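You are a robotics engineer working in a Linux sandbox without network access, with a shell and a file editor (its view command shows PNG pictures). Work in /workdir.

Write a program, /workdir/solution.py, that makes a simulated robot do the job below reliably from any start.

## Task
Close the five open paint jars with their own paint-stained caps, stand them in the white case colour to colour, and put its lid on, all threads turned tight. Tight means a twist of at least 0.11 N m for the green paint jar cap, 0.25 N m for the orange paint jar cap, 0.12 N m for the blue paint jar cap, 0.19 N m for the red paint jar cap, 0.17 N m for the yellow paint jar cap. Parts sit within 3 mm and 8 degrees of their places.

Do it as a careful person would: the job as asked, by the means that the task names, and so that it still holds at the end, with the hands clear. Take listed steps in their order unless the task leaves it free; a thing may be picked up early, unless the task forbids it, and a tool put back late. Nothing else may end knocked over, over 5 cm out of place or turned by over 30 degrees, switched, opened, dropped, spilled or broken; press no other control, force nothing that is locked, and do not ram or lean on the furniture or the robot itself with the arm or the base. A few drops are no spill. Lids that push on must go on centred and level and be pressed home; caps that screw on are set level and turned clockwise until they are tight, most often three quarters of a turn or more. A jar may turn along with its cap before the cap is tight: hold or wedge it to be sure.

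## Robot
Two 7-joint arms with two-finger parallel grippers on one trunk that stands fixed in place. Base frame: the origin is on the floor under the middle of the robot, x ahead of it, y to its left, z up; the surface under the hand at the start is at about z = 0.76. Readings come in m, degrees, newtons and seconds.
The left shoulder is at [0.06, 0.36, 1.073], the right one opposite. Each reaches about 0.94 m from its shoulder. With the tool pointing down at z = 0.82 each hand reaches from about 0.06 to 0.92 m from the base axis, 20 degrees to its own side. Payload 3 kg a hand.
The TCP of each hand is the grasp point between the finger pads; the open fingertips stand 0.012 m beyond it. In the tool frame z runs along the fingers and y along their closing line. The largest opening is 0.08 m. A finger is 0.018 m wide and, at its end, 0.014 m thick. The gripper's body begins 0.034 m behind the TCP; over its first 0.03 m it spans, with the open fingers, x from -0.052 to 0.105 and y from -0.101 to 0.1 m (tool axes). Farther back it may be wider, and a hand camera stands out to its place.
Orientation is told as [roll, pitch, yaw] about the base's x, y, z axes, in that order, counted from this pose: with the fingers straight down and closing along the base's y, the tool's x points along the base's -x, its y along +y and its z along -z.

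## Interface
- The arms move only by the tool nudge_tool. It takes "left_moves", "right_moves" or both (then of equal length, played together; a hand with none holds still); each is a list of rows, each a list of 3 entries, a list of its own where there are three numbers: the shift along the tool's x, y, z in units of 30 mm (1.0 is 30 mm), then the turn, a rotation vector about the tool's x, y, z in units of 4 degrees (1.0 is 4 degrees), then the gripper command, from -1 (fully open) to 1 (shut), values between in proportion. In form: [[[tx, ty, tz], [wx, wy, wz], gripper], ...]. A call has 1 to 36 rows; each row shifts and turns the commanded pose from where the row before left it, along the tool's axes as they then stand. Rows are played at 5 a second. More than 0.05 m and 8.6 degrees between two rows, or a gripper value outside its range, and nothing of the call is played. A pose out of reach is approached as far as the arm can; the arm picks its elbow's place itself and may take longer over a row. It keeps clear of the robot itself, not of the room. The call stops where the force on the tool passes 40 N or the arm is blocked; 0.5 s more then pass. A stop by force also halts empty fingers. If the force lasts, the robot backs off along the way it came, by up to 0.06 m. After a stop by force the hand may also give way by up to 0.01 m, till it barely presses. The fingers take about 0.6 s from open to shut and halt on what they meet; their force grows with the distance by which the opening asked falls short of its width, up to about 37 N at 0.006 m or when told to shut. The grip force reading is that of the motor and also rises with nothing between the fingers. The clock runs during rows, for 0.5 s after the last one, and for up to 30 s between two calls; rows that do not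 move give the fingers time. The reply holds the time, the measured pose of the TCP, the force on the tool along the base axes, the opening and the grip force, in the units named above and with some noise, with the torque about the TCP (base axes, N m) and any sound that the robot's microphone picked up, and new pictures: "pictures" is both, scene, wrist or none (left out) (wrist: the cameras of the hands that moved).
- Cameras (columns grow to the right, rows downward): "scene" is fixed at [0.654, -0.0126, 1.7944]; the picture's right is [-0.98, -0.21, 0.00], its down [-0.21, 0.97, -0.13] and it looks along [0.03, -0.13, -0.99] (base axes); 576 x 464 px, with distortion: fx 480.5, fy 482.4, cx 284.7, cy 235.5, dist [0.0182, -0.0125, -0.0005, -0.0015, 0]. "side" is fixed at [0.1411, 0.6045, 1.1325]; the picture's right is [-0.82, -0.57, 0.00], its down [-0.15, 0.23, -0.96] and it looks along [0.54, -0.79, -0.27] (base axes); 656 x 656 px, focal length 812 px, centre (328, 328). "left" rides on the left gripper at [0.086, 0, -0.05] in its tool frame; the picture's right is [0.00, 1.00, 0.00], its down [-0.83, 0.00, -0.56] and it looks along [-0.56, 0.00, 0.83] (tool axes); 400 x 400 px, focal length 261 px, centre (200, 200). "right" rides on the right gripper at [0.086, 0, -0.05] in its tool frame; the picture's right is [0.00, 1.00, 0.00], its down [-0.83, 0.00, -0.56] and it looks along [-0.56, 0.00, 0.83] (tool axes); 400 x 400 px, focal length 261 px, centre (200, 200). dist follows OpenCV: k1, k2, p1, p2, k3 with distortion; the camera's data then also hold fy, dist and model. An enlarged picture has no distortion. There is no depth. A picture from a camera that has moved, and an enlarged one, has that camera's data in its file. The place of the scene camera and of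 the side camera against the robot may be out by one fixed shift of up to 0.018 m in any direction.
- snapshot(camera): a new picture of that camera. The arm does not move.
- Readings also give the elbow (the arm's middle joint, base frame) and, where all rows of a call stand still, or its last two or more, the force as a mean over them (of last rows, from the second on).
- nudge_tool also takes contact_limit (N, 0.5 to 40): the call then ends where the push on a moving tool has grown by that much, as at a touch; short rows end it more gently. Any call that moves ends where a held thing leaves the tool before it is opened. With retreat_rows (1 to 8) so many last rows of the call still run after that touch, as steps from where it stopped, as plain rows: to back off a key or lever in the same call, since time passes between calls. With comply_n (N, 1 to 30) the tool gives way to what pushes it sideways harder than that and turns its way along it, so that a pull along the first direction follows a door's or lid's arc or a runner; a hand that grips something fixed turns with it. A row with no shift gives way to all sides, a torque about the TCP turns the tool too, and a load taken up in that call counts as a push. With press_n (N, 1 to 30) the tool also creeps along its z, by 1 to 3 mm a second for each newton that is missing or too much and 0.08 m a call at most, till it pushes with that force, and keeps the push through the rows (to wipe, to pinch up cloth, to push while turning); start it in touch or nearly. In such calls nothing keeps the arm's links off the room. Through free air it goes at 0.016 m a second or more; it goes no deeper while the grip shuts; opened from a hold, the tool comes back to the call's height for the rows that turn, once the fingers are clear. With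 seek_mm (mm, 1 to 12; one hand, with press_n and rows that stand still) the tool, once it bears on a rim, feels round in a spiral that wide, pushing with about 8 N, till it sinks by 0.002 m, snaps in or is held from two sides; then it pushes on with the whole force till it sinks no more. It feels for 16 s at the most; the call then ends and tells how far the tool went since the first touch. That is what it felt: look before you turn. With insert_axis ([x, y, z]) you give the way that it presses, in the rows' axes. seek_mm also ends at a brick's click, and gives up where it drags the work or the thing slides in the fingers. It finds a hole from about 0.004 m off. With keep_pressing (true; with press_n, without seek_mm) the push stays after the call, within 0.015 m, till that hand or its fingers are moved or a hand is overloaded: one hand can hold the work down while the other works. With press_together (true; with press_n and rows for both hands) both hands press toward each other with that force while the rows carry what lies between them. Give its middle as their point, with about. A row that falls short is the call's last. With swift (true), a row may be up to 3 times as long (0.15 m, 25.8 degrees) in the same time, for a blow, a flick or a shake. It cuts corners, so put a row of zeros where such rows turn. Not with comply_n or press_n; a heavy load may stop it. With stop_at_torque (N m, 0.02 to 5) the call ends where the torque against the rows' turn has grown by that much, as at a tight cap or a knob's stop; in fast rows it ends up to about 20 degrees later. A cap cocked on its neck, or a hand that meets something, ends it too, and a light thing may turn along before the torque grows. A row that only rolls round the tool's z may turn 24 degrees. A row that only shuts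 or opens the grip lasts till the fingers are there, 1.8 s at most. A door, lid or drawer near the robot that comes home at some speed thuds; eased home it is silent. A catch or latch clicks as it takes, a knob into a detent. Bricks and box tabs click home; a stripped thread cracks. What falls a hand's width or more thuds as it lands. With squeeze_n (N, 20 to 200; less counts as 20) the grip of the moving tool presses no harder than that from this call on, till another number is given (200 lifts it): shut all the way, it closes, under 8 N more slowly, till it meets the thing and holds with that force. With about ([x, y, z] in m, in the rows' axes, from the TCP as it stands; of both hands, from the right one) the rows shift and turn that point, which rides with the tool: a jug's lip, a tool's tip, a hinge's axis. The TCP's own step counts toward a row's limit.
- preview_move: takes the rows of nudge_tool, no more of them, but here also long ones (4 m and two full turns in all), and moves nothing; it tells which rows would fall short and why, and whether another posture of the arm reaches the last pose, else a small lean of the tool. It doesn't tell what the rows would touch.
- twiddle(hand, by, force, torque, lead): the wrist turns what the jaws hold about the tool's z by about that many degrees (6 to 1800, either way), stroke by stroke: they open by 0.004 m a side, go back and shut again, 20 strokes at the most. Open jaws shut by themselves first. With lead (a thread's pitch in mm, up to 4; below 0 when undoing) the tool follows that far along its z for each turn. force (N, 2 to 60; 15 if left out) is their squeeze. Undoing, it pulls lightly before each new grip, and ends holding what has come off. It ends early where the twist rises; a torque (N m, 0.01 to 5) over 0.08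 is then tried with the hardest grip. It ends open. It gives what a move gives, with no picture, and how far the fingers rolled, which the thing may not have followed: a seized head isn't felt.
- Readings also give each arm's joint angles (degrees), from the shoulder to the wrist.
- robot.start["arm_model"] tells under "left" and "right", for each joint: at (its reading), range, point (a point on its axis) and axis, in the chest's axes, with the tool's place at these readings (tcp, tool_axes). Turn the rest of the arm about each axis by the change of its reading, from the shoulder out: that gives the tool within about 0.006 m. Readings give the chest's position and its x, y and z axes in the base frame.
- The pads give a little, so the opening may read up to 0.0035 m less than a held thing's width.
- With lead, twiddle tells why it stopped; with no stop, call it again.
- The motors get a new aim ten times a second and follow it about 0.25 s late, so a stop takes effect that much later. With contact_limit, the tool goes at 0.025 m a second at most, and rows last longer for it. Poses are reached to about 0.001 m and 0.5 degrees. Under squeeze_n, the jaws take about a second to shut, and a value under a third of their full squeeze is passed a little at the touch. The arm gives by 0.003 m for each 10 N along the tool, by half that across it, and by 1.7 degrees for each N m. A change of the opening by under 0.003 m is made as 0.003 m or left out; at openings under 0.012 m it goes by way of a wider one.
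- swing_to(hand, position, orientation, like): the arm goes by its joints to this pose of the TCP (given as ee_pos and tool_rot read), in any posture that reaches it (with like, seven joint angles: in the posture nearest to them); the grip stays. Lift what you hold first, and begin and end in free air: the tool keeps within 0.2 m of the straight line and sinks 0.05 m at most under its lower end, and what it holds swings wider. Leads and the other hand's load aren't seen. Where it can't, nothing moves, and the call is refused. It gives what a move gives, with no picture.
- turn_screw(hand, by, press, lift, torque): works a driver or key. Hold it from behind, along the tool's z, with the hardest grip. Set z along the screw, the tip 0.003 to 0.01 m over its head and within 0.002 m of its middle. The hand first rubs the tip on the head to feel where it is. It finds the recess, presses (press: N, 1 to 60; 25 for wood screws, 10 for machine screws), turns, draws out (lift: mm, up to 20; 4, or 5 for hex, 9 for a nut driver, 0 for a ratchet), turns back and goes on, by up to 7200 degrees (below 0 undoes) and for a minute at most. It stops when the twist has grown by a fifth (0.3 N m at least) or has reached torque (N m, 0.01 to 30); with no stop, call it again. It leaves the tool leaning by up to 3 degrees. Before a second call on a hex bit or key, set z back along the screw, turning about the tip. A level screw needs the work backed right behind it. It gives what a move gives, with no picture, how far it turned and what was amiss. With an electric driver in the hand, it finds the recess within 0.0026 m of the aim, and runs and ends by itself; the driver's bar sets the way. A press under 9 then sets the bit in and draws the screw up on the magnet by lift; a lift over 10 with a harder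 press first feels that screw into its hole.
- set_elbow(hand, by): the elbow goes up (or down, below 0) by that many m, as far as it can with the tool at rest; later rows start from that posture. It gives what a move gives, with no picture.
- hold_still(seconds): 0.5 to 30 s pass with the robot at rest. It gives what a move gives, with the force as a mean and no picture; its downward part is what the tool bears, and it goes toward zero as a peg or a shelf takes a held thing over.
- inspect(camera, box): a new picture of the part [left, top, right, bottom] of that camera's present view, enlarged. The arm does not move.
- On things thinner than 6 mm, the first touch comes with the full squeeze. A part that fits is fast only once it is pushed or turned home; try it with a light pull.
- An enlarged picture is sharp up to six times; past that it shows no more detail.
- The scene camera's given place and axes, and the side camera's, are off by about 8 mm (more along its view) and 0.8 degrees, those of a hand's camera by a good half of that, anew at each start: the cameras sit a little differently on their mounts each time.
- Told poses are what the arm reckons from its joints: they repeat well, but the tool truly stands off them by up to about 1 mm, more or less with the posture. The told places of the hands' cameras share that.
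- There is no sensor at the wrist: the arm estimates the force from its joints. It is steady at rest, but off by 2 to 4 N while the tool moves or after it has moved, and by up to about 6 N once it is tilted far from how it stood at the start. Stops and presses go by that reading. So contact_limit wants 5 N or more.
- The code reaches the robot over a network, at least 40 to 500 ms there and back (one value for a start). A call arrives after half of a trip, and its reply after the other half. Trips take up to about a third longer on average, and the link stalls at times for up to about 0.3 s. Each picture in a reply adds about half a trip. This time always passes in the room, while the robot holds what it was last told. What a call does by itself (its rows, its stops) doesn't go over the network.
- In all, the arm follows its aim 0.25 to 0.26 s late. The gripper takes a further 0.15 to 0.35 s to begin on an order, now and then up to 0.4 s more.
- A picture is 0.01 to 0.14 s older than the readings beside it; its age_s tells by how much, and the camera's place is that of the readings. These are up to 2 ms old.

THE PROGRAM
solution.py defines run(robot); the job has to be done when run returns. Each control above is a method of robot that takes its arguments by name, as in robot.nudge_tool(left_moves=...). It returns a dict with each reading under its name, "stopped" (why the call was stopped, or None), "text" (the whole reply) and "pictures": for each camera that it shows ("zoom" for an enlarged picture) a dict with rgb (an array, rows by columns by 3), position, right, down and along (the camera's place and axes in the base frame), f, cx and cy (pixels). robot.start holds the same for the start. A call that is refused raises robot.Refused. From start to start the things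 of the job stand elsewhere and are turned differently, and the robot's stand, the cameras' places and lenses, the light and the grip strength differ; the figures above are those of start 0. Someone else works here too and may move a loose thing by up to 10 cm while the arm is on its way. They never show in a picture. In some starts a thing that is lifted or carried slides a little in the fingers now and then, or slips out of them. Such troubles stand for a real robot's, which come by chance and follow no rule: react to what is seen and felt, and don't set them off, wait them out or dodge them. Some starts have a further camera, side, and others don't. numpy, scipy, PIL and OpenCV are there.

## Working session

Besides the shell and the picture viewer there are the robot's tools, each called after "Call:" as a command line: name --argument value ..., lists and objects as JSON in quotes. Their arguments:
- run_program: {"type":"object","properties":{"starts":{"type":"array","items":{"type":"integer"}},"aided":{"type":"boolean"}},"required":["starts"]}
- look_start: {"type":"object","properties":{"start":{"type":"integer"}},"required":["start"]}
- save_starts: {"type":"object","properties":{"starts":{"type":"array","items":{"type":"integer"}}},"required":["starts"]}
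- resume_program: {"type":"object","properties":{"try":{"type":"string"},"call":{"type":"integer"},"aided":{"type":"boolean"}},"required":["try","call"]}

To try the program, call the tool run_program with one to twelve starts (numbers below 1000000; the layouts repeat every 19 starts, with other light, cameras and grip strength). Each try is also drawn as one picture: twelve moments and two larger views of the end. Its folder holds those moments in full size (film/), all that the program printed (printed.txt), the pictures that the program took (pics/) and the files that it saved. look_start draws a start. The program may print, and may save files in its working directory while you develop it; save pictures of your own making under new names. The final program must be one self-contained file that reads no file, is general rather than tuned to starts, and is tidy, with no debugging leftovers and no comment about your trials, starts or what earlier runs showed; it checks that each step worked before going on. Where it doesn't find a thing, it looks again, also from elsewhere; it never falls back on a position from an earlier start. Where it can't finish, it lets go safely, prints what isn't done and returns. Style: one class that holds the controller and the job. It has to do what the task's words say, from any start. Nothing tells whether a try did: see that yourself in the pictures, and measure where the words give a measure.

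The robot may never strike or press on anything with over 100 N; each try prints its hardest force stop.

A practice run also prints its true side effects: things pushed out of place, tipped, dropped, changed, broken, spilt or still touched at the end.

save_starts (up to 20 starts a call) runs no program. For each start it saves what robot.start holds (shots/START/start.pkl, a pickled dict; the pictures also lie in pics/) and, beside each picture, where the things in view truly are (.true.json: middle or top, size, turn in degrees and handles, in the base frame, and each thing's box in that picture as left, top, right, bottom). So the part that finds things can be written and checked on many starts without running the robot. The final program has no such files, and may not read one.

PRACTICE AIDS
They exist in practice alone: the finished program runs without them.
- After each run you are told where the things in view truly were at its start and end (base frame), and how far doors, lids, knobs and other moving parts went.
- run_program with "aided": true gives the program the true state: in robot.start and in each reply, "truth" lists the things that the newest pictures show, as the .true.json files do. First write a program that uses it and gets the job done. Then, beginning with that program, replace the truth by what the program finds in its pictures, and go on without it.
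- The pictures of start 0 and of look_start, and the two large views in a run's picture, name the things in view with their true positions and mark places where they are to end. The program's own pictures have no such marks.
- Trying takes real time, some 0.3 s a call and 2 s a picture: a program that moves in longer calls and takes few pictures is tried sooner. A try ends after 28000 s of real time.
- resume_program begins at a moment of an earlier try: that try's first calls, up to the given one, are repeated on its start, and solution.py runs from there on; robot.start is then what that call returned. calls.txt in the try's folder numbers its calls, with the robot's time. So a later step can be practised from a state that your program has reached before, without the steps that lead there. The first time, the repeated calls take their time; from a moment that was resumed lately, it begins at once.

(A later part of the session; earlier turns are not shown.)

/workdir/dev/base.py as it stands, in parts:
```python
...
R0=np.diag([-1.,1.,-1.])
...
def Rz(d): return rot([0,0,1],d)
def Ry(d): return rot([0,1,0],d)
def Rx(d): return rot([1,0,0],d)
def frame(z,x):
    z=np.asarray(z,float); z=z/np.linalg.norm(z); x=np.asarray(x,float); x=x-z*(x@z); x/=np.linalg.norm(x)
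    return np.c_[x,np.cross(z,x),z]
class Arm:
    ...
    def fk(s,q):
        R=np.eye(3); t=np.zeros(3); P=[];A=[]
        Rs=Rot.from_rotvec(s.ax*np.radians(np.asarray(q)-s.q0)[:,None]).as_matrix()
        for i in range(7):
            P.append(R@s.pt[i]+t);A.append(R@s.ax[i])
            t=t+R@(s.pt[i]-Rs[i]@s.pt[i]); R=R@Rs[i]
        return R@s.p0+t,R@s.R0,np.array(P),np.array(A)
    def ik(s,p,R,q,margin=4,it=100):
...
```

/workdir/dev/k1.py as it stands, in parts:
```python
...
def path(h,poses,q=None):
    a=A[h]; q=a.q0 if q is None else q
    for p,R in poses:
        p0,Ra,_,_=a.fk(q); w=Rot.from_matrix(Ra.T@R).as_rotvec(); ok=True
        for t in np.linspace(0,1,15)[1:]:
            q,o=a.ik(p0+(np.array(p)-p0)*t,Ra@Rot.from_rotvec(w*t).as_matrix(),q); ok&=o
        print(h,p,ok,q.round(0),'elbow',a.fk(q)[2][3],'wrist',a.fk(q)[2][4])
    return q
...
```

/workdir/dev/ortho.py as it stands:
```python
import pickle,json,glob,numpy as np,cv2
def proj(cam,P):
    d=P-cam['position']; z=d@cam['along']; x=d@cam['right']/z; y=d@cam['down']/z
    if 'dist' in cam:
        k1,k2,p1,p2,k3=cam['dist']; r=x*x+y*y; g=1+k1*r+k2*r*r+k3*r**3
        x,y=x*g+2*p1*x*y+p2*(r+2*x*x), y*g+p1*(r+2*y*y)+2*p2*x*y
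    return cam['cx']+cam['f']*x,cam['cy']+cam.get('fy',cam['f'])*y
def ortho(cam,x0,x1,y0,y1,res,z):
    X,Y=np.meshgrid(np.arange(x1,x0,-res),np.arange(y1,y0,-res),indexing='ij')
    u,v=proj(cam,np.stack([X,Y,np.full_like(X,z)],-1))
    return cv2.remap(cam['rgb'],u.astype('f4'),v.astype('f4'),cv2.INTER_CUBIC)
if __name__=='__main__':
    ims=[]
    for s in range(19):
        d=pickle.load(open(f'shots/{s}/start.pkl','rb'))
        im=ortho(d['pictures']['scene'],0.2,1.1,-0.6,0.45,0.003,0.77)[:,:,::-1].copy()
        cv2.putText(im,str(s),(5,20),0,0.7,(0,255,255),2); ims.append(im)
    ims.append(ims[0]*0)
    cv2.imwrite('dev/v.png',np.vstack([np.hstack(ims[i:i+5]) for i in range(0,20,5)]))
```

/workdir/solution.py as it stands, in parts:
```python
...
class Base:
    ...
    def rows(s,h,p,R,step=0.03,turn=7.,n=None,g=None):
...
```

```bash
cd /workdir; cat > dev/k2.py <<'E'
import sys,pickle; sys.path.insert(0,'dev')
from base import *
np.set_printoptions(precision=0,suppress=True,linewidth=160)
st=pickle.load(open('shots/1/start.pkl','rb'))
A={h:Arm(st['arm_model'][h],np.array(st['chest position'])) for h in('left','right')}
print(A['right'].rng.T,A['left'].rng.T)
for H in ([0.30,-0.03,0.91],[0.34,-0.03,0.91],[0.45,-0.03,0.91],[0.36,-0.15,0.91],[0.36,0.08,0.91]):
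    print(H)
    for tilt in(-10,0,20,45):
        q,ok=A['right'].ik(np.array(H),Rx(90)@Rz(90)@Ry(tilt)@R0,[15,19,5,146,109,84,-166]); P=A['right'].fk(q)[2]
        print('  R',tilt,ok,q,(P[3:,2]*1000))
    for n,R,seed in(('Lho',Rx(-90)@R0,[7,23,21,141,114,75,-78]),('Lhold',frame([0,-1,0],[0,0,-1]),[7,23,21,141,114,75,-168])):
        q,ok=A['left'].ik(np.array(H)-[0,0,0.03*(n=='Lhold')],R,seed); print('  ',n,ok,q,A['left'].fk(q)[2][3:,2]*1000)
    for h in('left','right'):
        q,ok=A[h].ik(np.r_[H[:2],0.775],R0,[45,10,0,140,0,40,45]); print('  down',h,ok,q)
E
python dev/k2.py; cat runs/005_start1/printed.txt | cut -c1-220 | head -30
```

```text
[[-164.  -99. -164.    6. -164.  -33. -209.]
 [ 164.   99.  164.  174.  164.  179.  119.]] [[-164.  -99. -164.    6. -164.  -33. -209.]
 [ 164.   99.  164.  174.  164.  179.  119.]]
[0.3, -0.03, 0.91]
  R -10 True [  15.   19.    9.  161.  113.   97. -181.] [1344.  961.  961.  893.]
  R 0 True [  18.   10.    9.  163.  117.   85. -175.] [1370.  998.  998.  910.]
  R 20 True [  25.   -4.   12.  164.  120.   60. -162.] [1394. 1059. 1059.  944.]
  R 45 True [  33.   -9.   19.  160.  108.   30. -137.] [1397. 1102. 1102.  981.]
   Lho True [ 10.  15.  28. 157. 125.  79. -86.] [1360.  998.  998.  910.]
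   Lhold True [  10.   22.   26.  155.  124.   79. -181.] [1338.  968.  968.  880.]
  down left True [ 56.  22.   2. 144.  -3.  14.  61.]
  down right True [ 53.  18.   1. 153.  -2.   9.  55.]
[0.34, -0.03, 0.91]
  R -10 True [  14.   21.    7.  155.  111.   96. -177.] [1338.  961.  961.  893.]
  R 0 True [  17.   13.    8.  158.  114.   85. -172.] [1363.  997.  997.  910.]
  R 20 True [  23.    1.   10.  159.  115.   60. -160.] [1388. 1059. 1059.  944.]
  R 45 True [  30.   -5.   16.  155.  101.   31. -136.] [1395. 1101. 1101.  981.]
   Lho True [  8.  17.  25. 152. 121.  78. -83.] [1353.  997.  997.  910.]
   Lhold True [   9.   24.   24.  150.  120.   78. -178.] [1331.  968.  968.  880.]
  down left True [ 53.  24.   1. 139.  -2.  16.  56.]
  down right True [ 49.  20.   1. 148.  -1.  12.  50.]
[0.45, -0.03, 0.91]
  R -10 True [  12.   28.    4.  139.  107.   94. -168.] [1314.  959.  959.  893.]
  R 0 True [  15.   22.    4.  141.  107.   83. -164.] [1337.  995.  995.  910.]
  R 20 True [  20.   12.    5.  142.  103.   60. -154.] [1365. 1055. 1055.  944.]
  R 45 True [  27.    7.    8.  141.   86.   35. -131.] [1377. 1097. 1097.  981.]
   Lho True [  7.  25.  20. 136. 111.  75. -75.] [1326.  995.  995.  910.]
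   Lhold True [   7.   30.   19.  134.  111.   75. -168.] [1306.  966.  966.  880.]
  down left True [ 45.  31.  -0. 125.  -0.  24.  45.]
  down right True [ 41.  27.  -1. 133.   1.  19.  40.]
[0.36, -0.15, 0.91]
  R -10 True [   4.   21.   -5.  156.   90.  102. -177.] [1339.  961.  961.  893.]
  R 0 True [   6.   12.   -5.  159.   91.   91. -171.] [1364.  997.  997.  910.]
  R 20 True [  12.   -3.   -2.  163.   92.   68. -159.] [1393. 1058. 1058.  944.]
  R 45 True [  19.  -13.    5.  165.   83.   42. -138.] [1399. 1103. 1103.  981.]
   Lho True [ 17.  28.  29. 135. 130.  67. -83.] [1319.  997.  997.  910.]
   Lhold True [  18.   33.   28.  133.  129.   68. -177.] [1298.  968.  968.  880.]
  down left True [ 57.  36.   2. 117.  -3.  28.  62.]
  down right True [ 36.  15.  -1. 160.   2.   5.  33.]
[0.36, 0.08, 0.91]
  R -10 True [  22.   27.   15.  143.  125.   88. -175.] [1320.  960.  960.  893.]
  R 0 True [  25.   20.   15.  144.  126.   76. -170.] [1342.  997.  997.  910.]
  R 20 True [  30.   11.   16.  143.  124.   51. -159.] [1367. 1058. 1058.  944.]
  R 45 True [  36.    9.   19.  138.  103.   22. -132.] [1373. 1098. 1098.  981.]
   Lho True [ -2.  14.  15. 157. 103.  84. -82.] [1362.  997.  997.  910.]
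   Lhold True [  -1.   20.   14.  155.  102.   84. -176.] [1341.  968.  968.  880.]
  down left True [ 43.  18.  -0. 152.   0.   9.  43.]
  down right True [ 54.  29.   2. 129.  -2.  22.  57.]
above t 3.4 right [0.7538, -0.2316, 0.9061] [0.1, 30.0, 140.2] F [-4.2, -3.1, 1.9] T [0.49, -0.19, 0.33] w 0.08 0.0 q [29, 34, -18, 104, -30, 30, -100]
  STOP right stopped in row 7 (right hand): the force on the tool changed by as much as was asked; the commanded pose now lies on the row's line, as far along as the tool got
down t 8.9 right [0.7535, -0.2325, 0.7808] [0.1, 30.0, 140.2] F [-4.6, -1.3, 1.4] T [0.37, -0.47, 0.12] w 0.0367 0.0 q [29, 49, -19, 99, -33, 20, -92]
gripped t 10.8 right [0.7536, -0.2327, 0.7812] [0.0, 30.0, 139.8] F [-4.5, -1.4, 0.9] T [0.28, -0.39, -0.02] w 0.0282 21.4 q [29, 49, -19, 99, -33, 20, -92]
lifted t 12.4 right [0.7535, -0.233, 0.9101] [0.1, 30.0, 139.9] F [-3.9, 0.2, 4.9] T [0.17, -0.21, 0.03] w 0.0282 21.1 q [27, 33, -16, 104, -32, 31, -99]
hand-over t 16.5 right [0.359, -0.0449, 0.9646] [0.5, -60.0, 89.9] F [-0.2, 0.4, -2.4] T [0.64, -0.22, 0.19] w 0.0282 21.0 q [25, -12, 10, 158, 100, 48, -140]
ready t 21.0 left [0.3604, 0.0396, 0.9596] [-90.2, -0.1, 0.1] F [0.2, -1.2, -0.3] T [0.12, 0.17, 0.44] w 0.08 0.0 q [7, 4, 15, 159, 111, 83, -74]
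ready t 23.5 left [0.3593, 0.0109, 0.9001] [-89.9, 0.2, 0.0] F [0.4, -1.3, -1.0] T [-0.14, 0.21, 0.35] w 0.044 0.0 q [5, 18, 21, 152, 113, 80, -83]
in t 25.7 left [0.3592, -0.0225, 0.9001] [-89.9, -0.2, -0.1] F [0.3, -0.7, -1.6] T [-0.02, 0.54, 0.18] w 0.044 0.0 q [8, 20, 23, 150, 118, 78, -84]
 t 25.7 right [0.3589, -0.0455, 0.9051] [-0.5, -59.9, 90.2] F [-2.5, -0.5, 0.7] T [0.33, -0.24, 0.0] w 0.0282 20.9 q [24, -1, 10, 156, 108, 49, -153]
gripped t 27.8 left [0.36, -0.0223, 0.8998] [-89.7, -0.2, -0.1] F [0.7, -2.2, -2.3] T [-0.05, 0.23, 0.31] w 0.0287 17.0 q [8, 20, 23, 150, 118, 77, -83]
 t 27.8 right [0.3589, -0.0455, 0.9058] [-0.6, -60.0, 90.3] F [-3.5, 0.2, 3.5] T [0.49, -0.44, -0.05] w 0.0282 20.7 q [24, -1, 10, 156, 108, 49, -153]
away t 33.7 right [0.4496, -0.3301, 0.9502] [0.0, -0.1, 60.3] F [-4.5, 1.5, 1.1] T [0.05, -0.5, -0.23] w 0.0442 0.0 q [2, -16, 2, 156, 1, 40, -57]
down t 38.5 left [0.3596, 0.0003, 0.88] [-0.2, -0.1, 0.2] F [-1.0, -1.3, -0.3] T [0.25, -0.08, 0.17] w 0.0287 16.8 q [49, 6, 1, 144, 0, 30, 50]
  STOP left stopped in row 7 (left hand): the force on the tool changed by as much as was asked; the commanded pose now lies on the row's line, as far along as the tool got
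set t 42.0 left [0.359, -0.0002, 0.7749] [0.2, 0.1, -0.2] F [0.5, 0.3, 0.9] T [0.15, -0.01, 0.38] w 0.0287 17.0 q [47, 23, 2, 142, -4, 16, 53]
 t 47.5 left [0.4105, 0.2998, 0.9592] [-0.2, 0.0, -0.2] F [-0.3, -1.8, 0.1] T [0.53, -0.09, -0.04] w 0.0437 0.0 q [23, -24, -14, 161, -8, 42, 16]
   truth yellow paint jar cap ([0.359, -0.005, 0.766], 135.0, 0, [0.76, 0.772])
 t 51.0 right [0.3592, -0.0045, 0.8652] [-0.1, 0.1, 150.3] F [-3.4, -1.2, 1.5] T [0.36, -0.33, -0.08] w 0.0442 0.1 q [29, 8, 20, 144, -6, 28, -96]
gripped t 55.5 right [0.359, -0.0048, 0.774] [-0.1, 0.0, 149.9] F [-1.7, -3.1, 1.1] T [0.7, -0.3, 0.05] w 0.0283 43.7 q [34, 24, 12, 142, -19, 16, -86]
over jar t 59.9 right [0.5647, 0.032, 0.8168] [0.1, 0.0, 150.0] F [-2.0, -0.1, 3.9] T [0.26, -0.3, -0.09] w 0.0283 44.1 q [25, 37, 14, 106, -13, 38, -104]
calls to here
```

```bash
cd /workdir; cat > dev/a1.py <<'E'
import warnings; warnings.filterwarnings('ignore')
import numpy as np, cv2, pickle, itertools
from scipy.spatial.transform import Rotation as Rot
COL=('orange','blue','red','yellow','green')
UP=np.array([0,0,1.]); R0=np.diag([-1.,1,-1]); CAM=np.array([0.086,0,-0.05]); TABLE=0.76
def turn(ax,d): return Rot.from_euler(ax,d,degrees=True).as_matrix()
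def down(yaw=0,tilt=0): return turn('z',yaw)@turn('y',tilt)@R0
def wrap(a,p=360): return (a+p/2)%p-p/2
def at(xy,z): return np.array([xy[0],xy[1],z])
def boxpts(x,y,z,d):
    g=[np.linspace(a,b,max(2,int((b-a)/d)+1)) for a,b in(x,y,z)]
    P=np.stack(np.meshgrid(*g,indexing='ij'),-1).reshape(-1,3); m=np.zeros(len(P),bool)
    for i,(a,b) in enumerate((x,y,z)): m|=np.isclose(P[:,i],a)|np.isclose(P[:,i],b)
    return P[m]
BODY=boxpts((-0.02,0.02),(-0.102,0.102),(-0.09,-0.034),0.01); BODY[:,0]*=1+(-0.034-BODY[:,2])/0.086*0.55
BODY=np.r_[BODY,boxpts((-0.054,-0.03),(-0.02,0.02),(-0.086,-0.048),0.012),boxpts((0.07,0.104),(-0.015,0.015),(-0.085,-0.05),0.012)]
def fingers(w):
    F=boxpts((-0.009,0.009),(0,0.014),(-0.034,0.012),0.0045); F[:,1]*=1+np.clip(-0.008-F[:,2],0,1)/0.026*0.85; F[:,1]+=w/2
    return np.r_[F,F*[1,-1,1]]
def cyl(P,c,r,h):
    a=np.linalg.norm(P[:,:2]-c[:2],axis=1)-r; b=P[:,2]-0.76-h
    return np.where((a>0)|(b>0),np.hypot(np.maximum(a,0),np.maximum(b,0)),np.maximum(a,b)).min()
class Job:
    def __init__(s,r):
        s.r=r; s.now=r.start; s.g={'left':-1.,'right':-1.}; s.T={}; s.data=[]; s.note(r.start); s.tag=''
        ch=np.array(r.start['chest position']); s.arm={}
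        for h in s.g:
            m=r.start['arm_model'][h]; ax=np.array(m['axis'])
            s.arm[h]=(np.array(m['at']),np.array(m['range']),np.array(m['point'])+ch,ax/np.linalg.norm(ax,axis=1)[:,None],np.array(m['tcp'])+ch,Rot.from_matrix(np.array(m['tool_axes']).T).as_matrix())
    def note(s,o):
        if 'left_ee_pos' in o: s.now=o
        s.seen=[]
        for x in o.get('truth') or []:
            old=s.T.get(x['name']); s.T[x['name']]=x; s.seen.append(x['name'])
        if o.get('stopped') and 'changed by as much' not in o['stopped']: print('  STOP',s.tag,o.get('time'),o['stopped'])
        for k in o:
            if 'sound' in k: print('  SOUND',s.tag,o.get('time'),o[k])
        return o
    def fk(s,h,q):
        q0,rng,pt,ax,p0,Ra=s.arm[h]; R=np.eye(3); t=np.zeros(3); P=[];A=[]
        Rs=Rot.from_rotvec(ax*np.radians(np.asarray(q)-q0)[:,None]).as_matrix()
        for i in range(7):
            P.append(R@pt[i]+t);A.append(R@ax[i]); t=t+R@(pt[i]-Rs[i]@pt[i]); R=R@Rs[i]
        return R@p0+t,R@Ra,np.array(P),np.array(A)
    def ik(s,h,p,R,q):
        q=np.array(q,float); rng=s.arm[h][1]
        for k in range(60):
            p1,R1,P,A=s.fk(h,q); e=np.r_[p-p1,0.3*Rot.from_matrix(R@R1.T).as_rotvec()]
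            if np.linalg.norm(e)<2e-4: return q
            J=np.r_[np.cross(A,p1-P).T,0.3*A.T]; dq=np.degrees(J.T@np.linalg.solve(J@J.T+1e-4*np.eye(6),e))
            q=np.clip(q+dq*min(1,15/np.abs(dq).max()),rng[:,0]+5,rng[:,1]-5)
    def posture(s,h,p,yaw,tilt=0):
        sd=1 if h=='right' else -1; b=np.degrees(np.arctan2(sd*p[1]+0.36,p[0]-0.06))
        return s.ik(h,p,down(yaw,tilt),[b,25,0,115,0,40,b-sd*yaw])
    def pose(s,h): return np.array(s.now[h+'_ee_pos']),turn('xyz',s.now[h+'_tool_rot'])@R0
    def angles(s,h):
        R=s.pose(h)[1]; q=list(s.now[h+'_joint angles']); sd=1 if h=='right' else -1
        Rn=s.fk(h,q[:6]+[0])[1]; ref=np.degrees(np.arctan2(-Rn[0,1],Rn[1,1]))-sd*q[6]
        return ref+wrap(np.degrees(np.arctan2(-R[0,1],R[1,1]))-ref),np.degrees(np.arctan2(R[2,0],-R[2,2]))
    def play(s,h,poses,**kw):
        p,R=s.pose(h); rows=[]
        for p1,R1 in poses:
            rows.append([(R.T@(p1-p)/0.03).tolist(),(Rot.from_matrix(R.T@R1).as_rotvec(degrees=True)/4).tolist(),s.g[h]]); p,R=p1,R1
        for i in range(0,len(rows),36):
            o=s.note(s.r.nudge_tool(**{h+'_moves':rows[i:i+36]},**kw))
            if o['stopped']: break
        return o['stopped']
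    def move(s,h,p=None,R=None,step=0.03,**kw):
        p0,Ra=s.pose(h); p=p0 if p is None else np.asarray(p,float); R=Ra if R is None else R
        w=Rot.from_matrix(Ra.T@R).as_rotvec(); n=max(1,int(np.ceil(max(np.linalg.norm(p-p0)/step,np.degrees(np.linalg.norm(w))/7))))
        return s.play(h,[(p0+(p-p0)*t,Ra@Rot.from_rotvec(w*t).as_matrix()) for t in np.arange(1,n+1)/n],**kw)
    def travel(s,h,p,yaw,tilt=0,height=0.90,step=0.04):
        a=np.r_[s.pose(h)[0],s.angles(h)]; b=np.r_[p,yaw,tilt]; poses=[]
        for w in (np.r_[a[:2],max(a[2],height),a[3:]],np.r_[b[:2],max(b[2],height),b[3:]],b):
            n=int(np.ceil(max(np.linalg.norm((w-a)[:3])/step,np.linalg.norm((w-a)[3:])/7.3)))
            for t in np.arange(1,n+1)/max(n,1):
                v=a+(w-a)*t; poses.append((v[:3],down(*v[3:])))
            a=w
        st=s.play(h,poses)
        e=np.linalg.norm(s.pose(h)[0]-p)
        if e>0.002 or abs(s.angles(h)[0]-yaw)>2: print('  travel off',s.tag,h,round(e,4),yaw,s.angles(h),s.now[h+'_joint angles'])
        if st: raise RuntimeError(st)
    def swing(s,h,p,R,seed):
        q=s.ik(h,p,R,seed)
        o=s.note(s.r.swing_to(hand=h,position=list(map(float,p)),orientation=Rot.from_matrix(R@R0).as_euler('xyz',degrees=True).tolist(),like=q.tolist()))
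        if o['stopped']: raise RuntimeError(o['stopped'])
    def upright(s,h,p,yaw=0): s.swing(h,np.array(p),down(yaw),s.posture(h,np.array(p),yaw))
    def jaws(s,h,w,**kw):
        s.g[h]=float(np.clip(1-w/0.04,-1,1)); s.note(s.r.nudge_tool(**{h+'_moves':[[[0,0,0],[0,0,0],s.g[h]]]},**kw)); return s.now[h+'_gripper_width']
    def look(s,h,tag,P=None,half=0.03):
        p,R=s.pose(h) if h!='scene' else (None,None)
        if P is None: c=s.note(s.r.snapshot(camera=h))['pictures'][h]
        else:
            d=turn('xyz',[-34.2,0,90]).T@(R.T@(P-p)-CAM); u=200+260.9*d[:2]/d[2]; k=min(199,max(34,260.9*half/d[2])); u=np.clip(u,k,400-k)
            c=s.note(s.r.inspect(camera=h,box=np.r_[u-k,u+k].tolist()))['pictures']['zoom']
        c=dict(c); c['rgb']=cv2.imencode('.png',c['rgb'])[1]
        s.data.append(dict(tag=tag,col=s.tag,h=h,cam=c,p=p,R=R,w=s.now.get(h+'_gripper_width'),T={k:v for k,v in s.T.items() if 'paint' in k},seen=s.seen,t=s.now['time']))
    def P(s,n): return np.array(s.T[n]['centre'])
    def held(s,h,n,tag,half=0.035):
        p,R=s.pose(h); s.look(h,tag,p+R@[0,0,0.008 if 'cap' in n else 0.015],half)
        v=R.T@(s.P(n)-p); print('   ',tag,n,'t',s.now['time'],np.round(v*1000,1),'tilt',s.T[n]['tilt'],'w',s.now[h+'_gripper_width'],'' if n in s.seen else 'UNSEEN')
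        if s.now[h+'_gripper_width']<0.02: raise RuntimeError('lost '+n)
        return v
    def aim(s,h,P,dist,yaw,tilt):
        R=down(yaw,tilt); return P-dist*R@[-0.562,0,0.827]-R@CAM
    def park(s,h):
        s.travel(h,np.array([0.40,0.36 if h=='left' else -0.36,0.98]),0 if h=='left' else 60,height=0.93)
    def survey(s):
        s.tag='survey'
        for h,spots in(('left',((0.68,0.22),(0.48,0.14),(0.42,0.34))),('right',((0.42,-0.25),(0.42,0.02),(0.66,-0.02),(0.68,-0.28)))):
            for i,xy in enumerate(spots):
                s.travel(h,s.aim(h,at(xy,TABLE),0.37,0,25),0,25); s.look(h,f'S{h[0]}{i}')
            if h=='left': s.park(h)
        c=at(np.mean([s.P(k+' paint jar cap') for k in COL],0),TABLE)
        for i,opts in enumerate(([(0,10)],[(90,5),(110,15),(130,20)],[(180,10),(180,20),(180,35)],[(180,55)],[(-70,5),(-50,5),(-35,0)])):
            for yaw,tilt in opts:
                p=s.aim('right',c,0.26,yaw,tilt)
                if s.posture('right',p+[0.01,0,0],yaw,tilt) is not None:
                    s.travel('right',p,yaw,tilt,0.93); s.look('right',f'C{i}'); s.look('right',f'Cz{i}',c,0.075); print('view',i,yaw,tilt,p.round(3)); break
        s.o=s.P('clay saucer')-[0.701,-0.355,0.767]; s.st=np.array([s.P('red paint jar')[0]-0.22,-0.03])
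    def obst(s,P):
        P=P-s.o; q=(P[:,:2]-[0.797,-0.325])@turn('z',-10)[:2,:2]; a=np.stack([-q[:,0],q[:,1],P[:,2]-0.825],1)
        box=np.where((a>0).any(1),np.linalg.norm(np.maximum(a,0),axis=1),a.max(1)).min()
        t=np.linspace(0,0.15,20); C=np.array([0.724,-0.359,0.7916])-np.outer(t,[0.99,0.12,0.06]); r=np.interp(t,[0,0.022,0.04,0.06],[0.002,0.009,0.015,0.018])
        return min(box,(np.linalg.norm(P[:,None]-C,axis=2)-r).min(),cyl(P,np.array([0.68,-0.33]),0.012,0.037),cyl(P,np.array([0.701,-0.355]),0.048,0.014),cyl(P,np.array([0.863,-0.30]),0.02,0.025))
    def tcp(s,c,yaw,tilt):
        R=down(yaw,tilt); t=np.radians(tilt); p=at(c,TABLE+0.003+0.012*np.cos(t)+0.009*abs(np.sin(t))); p[:2]-=R[:2,2]/np.cos(t)*(p[2]-0.768); return p,R
    def plan(s,todo):
        C={k:s.P(k+' paint jar cap') for k in todo}; rad={k:0.0165 if k=='blue' else 0.015 for k in todo}; res={k:[] for k in todo}
        for k in todo:
            F=fingers(2*rad[k]+0.006)
            for yaw in range(-90,201,10):
                for tilt in range(0,46,5):
                    p,R=s.tcp(C[k],yaw,tilt); w=p-0.207*R[:,2]-[0.06,-0.36,1.073]; ww=w-R[:,2]*(w@R[:,2]); w=w-0.088*ww/np.linalg.norm(ww)
                    if np.linalg.norm(w)>0.712: continue
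                    PF=F@R.T+p; PB=BODY@R.T+p
                    res[k].append((yaw,tilt,min(s.obst(np.r_[PF,PB]),PB[:,2].min()-0.768,0.012-abs(tilt-20)*2e-5),{j:cyl(PF,C[j],rad[j],0.012) for j in todo if j!=k}))
        best=[]
        for order in itertools.permutations(todo):
            sc=[max((min([r[2]]+[2*r[3][j] for j in order[i+1:]]),r[0],r[1]) for r in res[k]) for i,k in enumerate(order)]
            best.append((sorted(a[0] for a in sc),order[0],sc[0]))
        return max(best)[1:]
    def flip(s,k,yaw,tilt):
        cap=k+' paint jar cap'; d=0.033 if k=='blue' else 0.03
        s.jaws('right',d+0.007)
        for i in range(3):
            c=s.P(cap); p,R=s.tcp(c,yaw,tilt); s.travel('right',p+0.04*UP,yaw,tilt,0.91 if i==0 else 0.82); s.look('right','cap_up',c,0.035)
            if np.linalg.norm(s.P(cap)-c)<0.003: break
            print('  MOVED',cap,c,s.P(cap)); raise RuntimeError('moved')
        s.move('right',p+0.012*UP,R); st=s.move('right',p,R,step=0.004,contact_limit=6); print('    down',(s.pose('right')[0]-p).round(4),bool(st))
        s.jaws('right',0,squeeze_n=20); v=s.held('right',cap,'up_gripped')
        s.travel('right',at(s.st+[0.05,-0.12],0.93),90,min(tilt,20),0.90,0.03)
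        H=at(s.st,0.915); Rh=turn('x',90)@down(90,tilt)
        s.swing('right',H-Rh@v+0.03*UP,Rh,[20,5,10,158,112,60,-160]); s.move('right',H-Rh@v,Rh); v=s.held('right',cap,'up_station')
        H=s.P(cap); Rl=turn('x',-90)@R0
        s.jaws('left',d+0.014); s.swing('left',H+[0,0.08,0.05],Rl,[8,17,25,152,121,78,-83]); s.move('left',H+[0,0.04,0],Rl); s.look('left','offered',H,0.04)
        s.move('left',H+[0,0.008,0],Rl,step=0.006,contact_limit=6); s.jaws('left',0,squeeze_n=20); s.jaws('right',d+0.014)
        s.move('right',s.pose('right')[0]+[0,-0.07,0.0]); s.upright('right',[0.42,-0.30,0.96],90)
        s.upright('left',at(s.st,0.90),0); s.move('left',at(s.st,0.795),R0); s.held('left',cap,'left_cap')
        s.move('left',at(s.st,0.768),R0,step=0.003,contact_limit=5); print('    set',s.pose('left')[0]); s.jaws('left',d+0.014); s.move('left',at(s.st,0.83),R0); s.look('left','cap_set',at(s.st,0.766),0.04); print('    cap set',s.P(cap)-at(s.st,0.766)); s.park('left')
    def take(s,n,z,tag,w,yaw):
        s.jaws('right',w); c=s.P(n)
        for i in range(3):
            s.travel('right',at(c,z+0.04),yaw,0,0.88 if i==0 else 0.85); s.look('right',tag,c,0.04)
            if np.linalg.norm(s.P(n)-c)<0.003: break
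            print('  MOVED',n,c,s.P(n)); c=s.P(n)
        s.move('right',at(c,z+0.02),down(yaw)); st=s.move('right',at(c,z),down(yaw),step=0.005,contact_limit=6); s.jaws('right',0,squeeze_n=200)
    def close(s,k):
        cap=k+' paint jar cap'; jar=k+' paint jar'; d=0.033 if k=='blue' else 0.03
        j=s.P(jar); yaw=np.degrees(np.arctan2(j[1]+0.36,j[0]-0.06))+180
        s.take(cap,0.7735,'cap_down',d+0.014,150); s.held('right',cap,'down_gripped')
        for i in range(3):
            s.travel('right',at(j,0.845),yaw,0,0.845,0.03); s.look('right','jar',j+[0,0,0.012],0.04)
            if np.linalg.norm(s.P(jar)-j)<0.003: break
            print('  MOVED',jar,j,s.P(jar)); j=s.P(jar)
        v=s.held('right',cap,'down_overjar'); R=down(yaw); p=j-R@v
        s.move('right',at(p,0.819),R); s.move('right',at(p,0.80),R,step=0.003,contact_limit=5); print('    on jar',s.pose('right')[0])
        s.note(s.r.nudge_tool(right_moves=[[[0,0,0],[0,0,3],1]]*23,press_n=15)); print('    screwed',s.pose('right')[0],s.angles('right'),s.now['right_wrist_torque'])
        s.move('right',s.pose('right')[0]+0.001*UP); s.jaws('right',d+0.008); s.travel('right',s.pose('right')[0],70,0,0.7); s.jaws('right',0); s.held('right',jar,'jar_gripped',0.045)
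        print('    rel',(s.T[jar]['yaw']-s.T[cap]['yaw'])%360,s.T[cap]['foot_top_z'],s.T[jar]['foot_top_z'],s.P(jar)-j)
        s.tighten(k)
    def tighten(s,k):
        cap=k+' paint jar cap'; jar=k+' paint jar'; home=s.pose('right')[0]; H=at(s.st,0.88)
        s.travel('right',H+(home[2]-0.772)*UP,70,0,0.86,0.03); s.held('right',jar,'jar_station',0.045); H=s.P(jar)-0.007*UP
        Rl=turn('x',-90)@turn('z',-90)@R0; Rl=np.c_[[0,0,-1],[1,0,0],[0,-1,0]].astype(float)
        s.jaws('left',0.05); s.swing('left',H+[0,0.12,0.07],Rl,[9,24,24,150,120,78,-178]); s.move('left',H+[0,0.05,0],Rl); s.look('left','jar_side',H+0.01*UP,0.05)
        s.move('left',H+[0,0.001,0],Rl,step=0.006,contact_limit=6); s.jaws('left',0,squeeze_n=200)
        for i in range(3):
            o=s.note(s.r.twiddle(hand='right',by=500,force=20,torque=0.33,lead=2.7)); print('    twiddle',o['time'],o.get('fingers rolled'),o.get('strokes'))
            if o['stopped'] and 'asked' in o['stopped']: break
        s.look('left','tight',H+0.015*UP,0.05); print('    rel',(s.T[jar]['yaw']-s.T[cap]['yaw'])%360,s.T[cap]['foot_top_z'],s.T[jar]['foot_top_z'])
        s.jaws('right',0,squeeze_n=200); s.jaws('left',0.05); s.move('left',H+[0,0.08,0],Rl); s.move('left',H+[0,0.16,0.07],Rl); s.upright('left',[0.40,0.36,0.98])
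        s.travel('right',home+0.02*UP,70,0,0.86,0.03); s.held('right',jar,'jar_home',0.045); s.move('right',home-0.008*UP,down(70),step=0.004,contact_limit=5); s.jaws('right',0.044); s.move('right',at(home,0.86),down(70))
    def stow(s,k):
        cap=k+' paint jar cap'; jar=k+' paint jar'; t=s.T['paint case']; a=np.radians(t['yaw']); yaw=t['yaw']%180
        s.take(jar,0.8,'closed',0.046,yaw)
        for i in range(3):
            t=s.T['paint case']; a=np.radians(t['yaw']); yaw=t['yaw']%180
            w=s.P('paint case')+np.array([np.cos(a),np.sin(a),0])*0.038*(2-('blue','green','yellow','orange','red').index(k))
            s.travel('right',at(w,0.865),yaw,0,0.865,0.03); s.look('right','well')
            if s.T['paint case']['centre']==t['centre']: break
            print('  MOVED case',t['centre'],s.T['paint case'])
        v=s.held('right',jar,'jar_well',0.045); R=down(yaw); p=w-R@v
        s.move('right',at(p,0.826),R); s.move('right',at(p,0.79),R,step=0.004,contact_limit=5); print('    in well',s.pose('right')[0])
        s.jaws('right',0.042); s.move('right',at(p,0.87),R); s.look('right','stowed'); print('    ',s.P(jar)-w,s.T[jar]['tilt'])
    def lid(s):
        n='paint case lid'; s.park('right'); s.jaws('left',0.08)
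        cy=-(-s.T['paint case']['yaw']%180)
        for i in range(3):
            L=s.P(n); yaw=cy+wrap(s.T[n]['yaw']-cy,180); yaw+=180*(yaw<-170)-180*(yaw>60)
            s.travel('left',s.aim('left',at(L,0.78),0.22,wrap(yaw+90,180),15),wrap(yaw+90,180),15); s.look('left','lid_side')
            s.travel('left',at(L,0.90),yaw,0); s.look('left','lid_over')
            if np.linalg.norm(s.P(n)-L)<0.003: break
            print('  MOVED',n,L,s.P(n))
        s.move('left',at(L,0.83),down(yaw)); s.look('left','lid_near'); s.move('left',at(L,0.797),down(yaw),step=0.008,contact_limit=6); s.jaws('left',0,squeeze_n=20); s.look('left','lid_gripped')
        c=s.P('paint case'); s.travel('left',at(c,0.865),cy,0,0.865,0.03); s.look('left','lid_carried'); p,R=s.pose('left'); v=R.T@(s.P(n)-p); print('    lid',v.round(4),s.T[n]['tilt'],s.T[n]['yaw'],cy,s.now['left_gripper_width'],s.P('paint case')-c)
        if s.now['left_gripper_width']<0.04: raise RuntimeError('lost lid')
        p=s.P('paint case')-R@v; s.move('left',at(p,0.85),down(cy)); s.move('left',at(p,0.79),down(cy),step=0.004,contact_limit=6); print('    lid touch',s.pose('left')[0])
        s.note(s.r.nudge_tool(left_moves=[[[0,0,0],[0,0,0],1]]*10,press_n=14)); print('    pressed',s.pose('left')[0]); s.move('left',s.pose('left')[0]+0.001*UP); s.jaws('left',0.075); s.move('left',at(p,0.90),down(cy)); s.look('left','lid_on')
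        y=wrap(cy+90,180); s.travel('left',s.aim('left',at(c,0.78),0.22,y,15),y,15); s.look('left','lid_on_side'); s.park('left')
    def recover(s):
        s.look('scene','mishap')
        for h in s.g: s.look(h,'mishap')
        print('   now',[(k,v['centre'],v['tilt']) for k,v in s.T.items() if 'paint' in k and (s.tag in k or 'case' in k)])
        for h,sd in(('left',1),('right',-1)):
            s.jaws(h,0.06); p,R=s.pose(h); s.move(h,p-0.05*R[:,2]+0.06*UP); s.upright(h,[0.40,0.36*sd,0.98],0 if sd>0 else 60)
        s.look('scene','mishap2')
        for i,xy in enumerate(((0.42,-0.25),(0.42,0.02),(0.66,-0.02),(0.68,-0.28))):
            s.travel('right',s.aim('right',at(xy,TABLE),0.37,0,25),0,25); s.look('right',f'M{i}')
        print('   now',[(k,v['centre'],v['tilt']) for k,v in s.T.items() if 'paint' in k and (s.tag in k or 'case' in k)])
    def run(s):
        s.survey(); todo=list(COL); done=[]; bad=0
        while todo and bad<4:
            try:
                k,(cl,yaw,tilt)=s.plan(todo); s.tag=k; print(k,round(cl,4),yaw,tilt,s.now['time'])
                t=s.T[k+' paint jar cap']
                if t['centre'][2]<0.7 or 20<t['tilt']<160 or s.T[k+' paint jar']['tilt']>20: print('give up',k); todo.remove(k); continue
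                if t['centre'][2]>0.79: s.take(k+' paint jar',0.8,'closed',0.046,70); s.tighten(k)
                else:
                    if t['tilt']>90: s.flip(k,yaw,tilt)
                    s.close(k)
                todo.remove(k); done.append(k)
            except (RuntimeError,s.r.Refused) as e: print('MISHAP',s.now['time'],e); bad+=1; s.recover()
        for k in done+['lid']:
            s.tag=k; print('stow',k,s.now['time'])
            for i in range(2):
                try:
                    if k=='lid': s.lid()
                    elif s.T[k+' paint jar']['tilt']<20: s.stow(k)
                    break
                except (RuntimeError,s.r.Refused) as e: print('MISHAP',s.now['time'],e); s.recover()
def run(robot):
    j=Job(robot)
    try: j.run()
    finally: pickle.dump(j.data,open('data.pkl','wb'))
E
cp dev/a1.py solution.py; python - <<'E'
import pickle,sys,json,glob,numpy as np,cv2
sys.path.insert(0,'dev')
from ortho import proj
# which end of the case (by its told yaw) is the blue one?
for s in range(19):
    d=pickle.load(open(f'shots/{s}/start.pkl','rb'))
    T={}
    for f in glob.glob(f'shots/{s}/pics/*.true.json'):
        for t in json.load(open(f))['things']: T[t['name']]=t
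    t=T['paint case']; a=np.radians(t['yaw']); out=[]
    for sg in(1,-1):
        P=np.array(t['centre'])+sg*0.076*np.array([np.cos(a),np.sin(a),0]); u,v=proj(d['pictures']['scene'],P); out.append(d['pictures']['scene']['rgb'][int(v),int(u)].tolist())
    print(s,t['centre'],t['yaw'],out,T['paint case lid']['centre'],T['paint case lid']['yaw'])
E
```

```text
0 [0.572, -0.085, 0.769] -98.0 [[125, 157, 151], [128, 83, 96]] [0.676, 0.177, 0.782] -179.0
1 [0.456, -0.066, 0.769] -90.0 [[82, 90, 108], [167, 112, 125]] [0.469, 0.17, 0.782] -93.0
2 [0.464, -0.064, 0.769] -83.0 [[87, 87, 89], [132, 69, 67]] [0.486, 0.161, 0.782] -103.0
3 [0.47, -0.033, 0.769] -83.0 [[148, 156, 162], [191, 199, 207]] [0.46, 0.206, 0.782] -61.0
4 [0.553, -0.157, 0.769] 85.0 [[75, 81, 96], [132, 75, 83]] [0.57, 0.113, 0.782] -112.0
5 [0.552, -0.063, 0.769] -87.0 [[70, 75, 89], [124, 53, 57]] [0.575, 0.168, 0.782] 178.0
6 [0.503, -0.165, 0.769] -70.0 [[134, 139, 150], [175, 111, 116]] [0.551, 0.06, 0.782] -87.0
7 [0.465, -0.12, 0.769] -76.0 [[254, 254, 253], [228, 181, 179]] [0.473, 0.115, 0.782] -92.0
8 [0.482, -0.094, 0.769] 77.0 [[85, 89, 95], [76, 34, 32]] [0.457, 0.16, 0.782] -77.0
9 [0.573, -0.211, 0.769] -111.0 [[72, 74, 85], [175, 97, 101]] [0.554, 0.012, 0.782] -90.0
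10 [0.471, -0.098, 0.769] -101.0 [[98, 112, 109], [141, 103, 102]] [0.491, 0.162, 0.782] -80.0
11 [0.457, -0.131, 0.769] -85.0 [[137, 139, 140], [222, 214, 208]] [0.47, 0.112, 0.782] -104.0
12 [0.453, -0.094, 0.769] -107.0 [[178, 189, 193], [161, 110, 108]] [0.451, 0.139, 0.782] -75.0
13 [0.459, -0.055, 0.769] -99.0 [[162, 176, 189], [224, 217, 229]] [0.461, 0.217, 0.782] -85.0
14 [0.529, -0.092, 0.769] -94.0 [[81, 89, 106], [142, 67, 75]] [0.599, 0.165, 0.782] 176.0
15 [0.462, -0.072, 0.769] -118.0 [[61, 63, 72], [135, 79, 80]] [0.56, 0.195, 0.782] -179.0
16 [0.508, -0.031, 0.769] -105.0 [[35, 33, 39], [133, 57, 56]] [0.622, 0.256, 0.782] -180.0
17 [0.519, -0.122, 0.769] -107.0 [[243, 240, 233], [240, 238, 226]] [0.525, 0.161, 0.782] -176.0
18 [0.561, -0.114, 0.769] -86.0 [[80, 88, 103], [115, 60, 66]] [0.563, 0.117, 0.782] 72.0
```

Call:
run_program --starts '[0,1,2,3,4,5,6,7,8,9]' --aided true

```text
start 0: the program ran to its end; ended at 905 s after 478 calls; force stops 0; side effects: none; picture: runs/012_start0/film.png
truly, at the start (base frame, m): paint case middle [0.572, -0.085, 0.769], turned -98.0 degrees; red paint jar middle [0.665, -0.086, 0.779], turned -90.0 degrees; orange paint jar middle [0.665, -0.222, 0.779], turned -90.0 degrees; yellow paint jar middle [0.665, -0.018, 0.779], turned -90.0 degrees; green paint jar middle [0.665, 0.05, 0.779], turned -90.0 degrees; blue paint jar middle [0.665, -0.154, 0.779], turned -90.0 degrees; paint case lid middle [0.676, 0.177, 0.782], turned -179.0 degrees; red paint jar cap middle [0.858, -0.352, 0.766], turned -90.0 degrees; orange paint jar cap middle [0.884, -0.302, 0.766], turned -90.0 degrees; yellow paint jar cap middle [0.858, -0.285, 0.766], turned -90.0 degrees; green paint jar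 cap middle [0.888, -0.333, 0.766], turned -90.0 degrees; blue paint jar cap middle [0.915, -0.314, 0.766], turned -90.0 degrees; sponge middle [0.61, 0.29, 0.776]; wooden plaque middle [0.73, 0.295, 0.766], turned -86.0 degrees; glue gun trigger middle [0.701, -0.382, 0.78], slid to -0.0 (shut 0.0, open 0.014); glue gun middle [0.717, -0.366, 0.782], turned 7.0 degrees
truly, at the end (base frame, m): paint case middle [0.572, -0.085, 0.769], turned -98.0 degrees; red paint jar middle [0.583, -0.011, 0.783], turned -89.0 degrees; orange paint jar middle [0.577, -0.048, 0.783], turned -18.0 degrees; yellow paint jar middle [0.572, -0.085, 0.783], turned -86.0 degrees; green paint jar middle [0.568, -0.124, 0.783], turned -91.0 degrees; blue paint jar middle [0.562, -0.161, 0.783], turned 13.0 degrees; paint case lid middle [0.573, -0.085, 0.788], turned 82.0 degrees; red paint jar cap middle [0.583, -0.011, 0.8], turned -41.0 degrees; orange paint jar cap middle [0.577, -0.048, 0.8], turned -95.0 degrees; yellow paint jar cap middle [0.572, -0.085, 0.8], turned -75.0 degrees; green paint jar cap middle [0.568, -0.124, 0.8], turned -32.0 degrees; blue paint jar cap middle [0.562, -0.161, 0.799], turned -58.0 degrees; sponge middle [0.61, 0.29, 0.776]; glue gun middle [0.717, -0.366, 0.782], turned 7.0 degrees; glue gun trigger middle [0.701, -0.382, 0.78], slid to -0.0 (shut 0.0, open 0.014); rear axle middle [0.658, -0.577, 0.772], turned to 0.0 degrees (shut 0.0, open 360.0)
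truly, parts that move: glue gun trigger slides from 0 (shut) to 14 (open) mm: -0 at the start, -0 to -0 on the way, -0 at the end; glue gun stand turns from 0 (shut) to 80 (open) degrees: 0 at the start, 0 to 0 on the way, 0 at the end; steel box lid turns from 0 (shut) to 105 (open) degrees: -0 at the start, -0 to -0 on the way, -0 at the end; rear axle turns from 0 (shut) to 360 (open) degrees: 0 at the start, 0 to 0 on the way, 0 at the end
519  0.8032] (np.float64(-76.89947639670531), np.float64(-0.10000137079126399)) [-0.22, 0.27, 0.05]
  travel off blue right 0.0068 70 (np.float64(69.99930186688145), np.float64(0.20000121846596733)) [23.1, 38.9, -4.4, 105.5, 4.6, 36.0, -54.1]
    jar_gripped blue paint jar t 662.5 [-0.4  0.4 18. ] tilt 0 w 0.0317 
    rel 340.0 [0.79, 0.803] [0.76, 0.798] [0.001 0.002 0.   ]
    jar_station blue paint jar t 666.3 [-0.2 -0.7 18.1] tilt 0 w 0.0317 
  STOP blue 696.6 the twist at the wrist rose to the torque asked for
    twiddle 696.6 92.0 3
    rel 70.0 [0.897, 0.91] [0.868, 0.906]
    jar_home blue paint jar t 712.7 [ 3.9 -0.6 17.8] tilt 0 w 0.0315 
stow yellow 718.1
    jar_well yellow paint jar t 727.9 [-1.1 -0.6 20.5] tilt 0 w 0.0288 
    in well [ 0.5724 -0.0857  0.8037]
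     [-0.001  0.     0.014] 0
stow red 735.4
    jar_well red paint jar t 746.6 [-1.1 -0.4 20.7] tilt 0 w 0.029 
    in well [ 0.5827 -0.0105  0.8033]
     [ 0.00042284 -0.00026037  0.014     ] 0
stow orange 754.0
  travel off orange right 0.0021 82.0 (np.float64(82.10069814268857), np.float64(0.1000024369838991)) [3.7, 31.4, 9.4, 111.2, -8.3, 37.7, -63.8]
    jar_well orange paint jar t 765.9 [-1.1 -0.6 20.5] tilt 0 w 0.029 
    in well [ 0.5762 -0.048   0.804 ]
     [-0.00028858  0.00036981  0.014     ] 0
stow green 773.2
    jar_well green paint jar t 785.4 [-0.1 -0.3 21. ] tilt 0 w 0.029 
    in well [ 0.5666 -0.1232  0.804 ]
     [ 0.00028858 -0.00036981  0.014     ] 0
stow blue 792.6
    jar_well blue paint jar t 803.6 [-1.1 -0.9 22.2] tilt 1 w 0.0312 
    in well [ 0.5609 -0.1612  0.8046]
     [-0.00042284  0.00026037  0.014     ] 0
stow lid 811.0
  travel off lid right 0.0026 60 (np.float64(59.89965093450404), np.float64(0.20000030461533194)) [-5.1, -30.3, 5.9, 162.6, 3.9, 47.8, -62.5]
  travel off lid left 0.0021 -98.0 (np.float64(-98.30052359691479), np.float64(0.30000045691835836)) [24.1, 38.5, 19.6, 96.7, -16.8, 47.8, -47.1]
    lid [0.2431 0.0178 0.0835] 0 -178.0 -98.0 0.0 [0. 0. 0.]
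MISHAP 835.8 lost lid
   now [('paint case', [0.572, -0.085, 0.769], 0), ('paint case lid', [0.623, 0.154, 0.782], 0)]
  travel off lid right 0.0023 0 (np.float64(-0.01579255594159612), np.float64(24.900133308087963)) [-7.3, 33.6, 19.6, 74.1, -6.1, 98.6, 12.0]
   now [('paint case', [0.572, -0.085, 0.769], 0), ('paint case lid', [0.623, 0.154, 0.782], 0)]
    lid [0.0001 0.0004 0.0157] 0 82.0 -98.0 0.0531 [0. 0. 0.]
    lid touch [ 0.5724 -0.0852  0.8034]
    pressed [ 0.5724 -0.0857  0.8032]

start 1: the program ran to its end; ended at 831 s after 450 calls; force stops 0; side effects: none; picture: runs/012_start1/film.png
truly, at the start (base frame, m): paint case middle [0.456, -0.066, 0.769], turned -90.0 degrees; red paint jar middle [0.565, -0.036, 0.779], turned -90.0 degrees; orange paint jar middle [0.565, -0.172, 0.779], turned -90.0 degrees; yellow paint jar middle [0.565, 0.032, 0.779], turned -90.0 degrees; green paint jar middle [0.565, 0.1, 0.779], turned -90.0 degrees; blue paint jar middle [0.567, -0.097, 0.779], turned -89.0 degrees; paint case lid middle [0.469, 0.17, 0.782], turned -93.0 degrees; red paint jar cap middle [0.758, -0.302, 0.766], turned -90.0 degrees; orange paint jar cap middle [0.784, -0.252, 0.766], turned -90.0 degrees; yellow paint jar cap middle [0.758, -0.235, 0.766], turned -90.0 degrees; green paint jar cap middle [0.788, -0.283, 0.766], turned -90.0 degrees; blue paint jar cap middle [0.819, -0.252, 0.766], turned -89.0 degrees; glue gun trigger middle [0.601, -0.332, 0.78], slid to -0.0 (shut 0.0, open 0.014); glue gun stand middle [0.68, -0.335, 0.79], turned to 0.0 degrees (shut 0.0, open 80.0); glue gun middle [0.617, -0.316, 0.782], turned 7.0 degrees; clay saucer middle [0.701, -0.355, 0.767], turned -90.0 degrees
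truly, at the end (base frame, m): paint case middle [0.457, -0.067, 0.769], turned -90.0 degrees; red paint jar middle [0.457, 0.01, 0.783], turned -177.0 degrees; orange paint jar middle [0.457, -0.028, 0.783], turned -16.0 degrees; yellow paint jar middle [0.457, -0.066, 0.783], turned 0.0 degrees; green paint jar middle [0.457, -0.105, 0.783], turned 5.0 degrees; blue paint jar middle [0.457, -0.142, 0.783], turned -1.0 degrees; paint case lid middle [0.457, -0.066, 0.788], turned -90.0 degrees; red paint jar cap middle [0.457, 0.01, 0.799], turned 54.0 degrees; orange paint jar cap middle [0.457, -0.028, 0.8], turned -66.0 degrees; yellow paint jar cap middle [0.457, -0.066, 0.799], turned -63.0 degrees; green paint jar cap middle [0.457, -0.105, 0.799], turned -121.0 degrees; blue paint jar cap middle [0.457, -0.142, 0.799], turned -82.0 degrees; sponge middle [0.51, 0.34, 0.776]; glue gun middle [0.617, -0.316, 0.782], turned 7.0 degrees; glue gun trigger middle [0.601, -0.332, 0.78], slid to -0.0 (shut 0.0, open 0.014); rear axle middle [0.558, -0.527, 0.772], turned to 0.0 degrees (shut 0.0, open 360.0)
truly, parts that move: glue gun trigger slides from 0 (shut) to 14 (open) mm: -0 at the start, -0 to -0 on the way, -0 at the end; glue gun stand turns from 0 (shut) to 80 (open) degrees: 0 at the start, 0 to 0 on the way, 0 at the end; steel box lid turns from 0 (shut) to 105 (open) degrees: -0 at the start, -0 to -0 on the way, -0 at the end; rear axle turns from 0 (shut) to 360 (open) degrees: 0 at the start, 0 to 0 on the way, 0 at the end
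dle 555.1 70.0 3
    rel 50.0 [0.897, 0.91] [0.868, 0.907]
    jar_home orange paint jar t 568.7 [ 1.3 -0.  20.1] tilt 1 w 0.0286 
blue 0.012 150 20 573.5
    down [ 0.     -0.0008  0.    ] False
    up_gripped blue paint jar cap t 583.1 [-0.5  0.2 11.8] tilt 180 w 0.032 
    up_station blue paint jar cap t 592.9 [-0.7  0.1 11.5] tilt 90 w 0.0312 
    left_cap blue paint jar cap t 615.1 [ 0.1 -0.5  7.5] tilt 1 w 0.0313 
    set [ 0.3451 -0.03    0.7741]
    cap set [0. 0. 0.]
  travel off blue left 0.0024 0 (np.float64(0.10000000000000497), np.float64(4.853207825191922e-20)) [23.5, -33.0, -25.6, 162.4, -17.7, 49.3, 13.5]
    down_gripped blue paint jar cap t 631.7 [0.1 0.5 6. ] tilt 0 w 0.031 
    down_overjar blue paint jar cap t 634.7 [-0.5  0.6  6.5] tilt 1 w 0.031 
    on jar [ 0.5671 -0.0961  0.8049]
    screwed [ 0.5691 -0.0954  0.803 ] (np.float64(-68.60209446741011), np.float64(0.2000109666391189)) [0.36, -0.26, -0.21]
  travel off blue right 0.0059 70 (np.float64(70.19982546698618), np.float64(0.10000015230859388)) [34.1, 30.5, -6.2, 121.5, 6.5, 28.4, -47.2]
    jar_gripped blue paint jar t 651.4 [-1.   0.1 18.3] tilt 0 w 0.0318 
    rel 344.0 [0.79, 0.803] [0.76, 0.798] [0.    0.002 0.   ]
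    jar_station blue paint jar t 654.5 [-0.7  0.2 18.3] tilt 1 w 0.0318 
  STOP blue 690.5 the twist at the wrist rose to the torque asked for
    twiddle 690.5 83.0 4
    rel 80.0 [0.898, 0.911] [0.869, 0.907]
    jar_home blue paint jar t 705.6 [ 1.2  0.6 19. ] tilt 0 w 0.0317 
stow yellow 710.4
    jar_well yellow paint jar t 720.6 [ 0.7  0.1 20. ] tilt 0 w 0.0289 
    in well [ 0.4566 -0.0651  0.8028]
     [0.    0.    0.014] 0
stow green 726.7
    jar_well green paint jar t 737.1 [-0.6 -0.3 20.4] tilt 0 w 0.0289 
    in well [ 0.4558 -0.1047  0.8034]
     [0.00000000e+00 1.38777878e-17 1.40000000e-02] 0
stow red 743.1
    jar_well red paint jar t 752.5 [-0.6  0.3 20.4] tilt 0 w 0.0288 
    in well [0.4568 0.0098 0.8035]
     [0.001 0.001 0.014] 0
stow orange 758.4
    jar_well orange paint jar t 768.5 [-0.5 -0.  20.6] tilt 1 w 0.0289 
    in well [ 0.4558 -0.0281  0.8044]
     [0.00000000e+00 3.46944695e-18 1.40000000e-02] 0
stow blue 774.8
    jar_well blue paint jar t 785.5 [ 0.5  0.  21.4] tilt 0 w 0.0313 
    in well [ 0.4554 -0.142   0.8049]
     [-1.00000000e-03  2.77555756e-17  1.40000000e-02] 0
stow lid 792.4
    lid [0.0015 0.0005 0.0162] 1 -90.0 -90.0 0.0532 [0. 0. 0.]
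    lid touch [ 0.4561 -0.0669  0.8032]
    pressed [ 0.4565 -0.0674  0.8033]

start 2: the program ran to its end; ended at 923 s after 450 calls; force stops 0; side effects: none; picture: runs/012_start2/film.png
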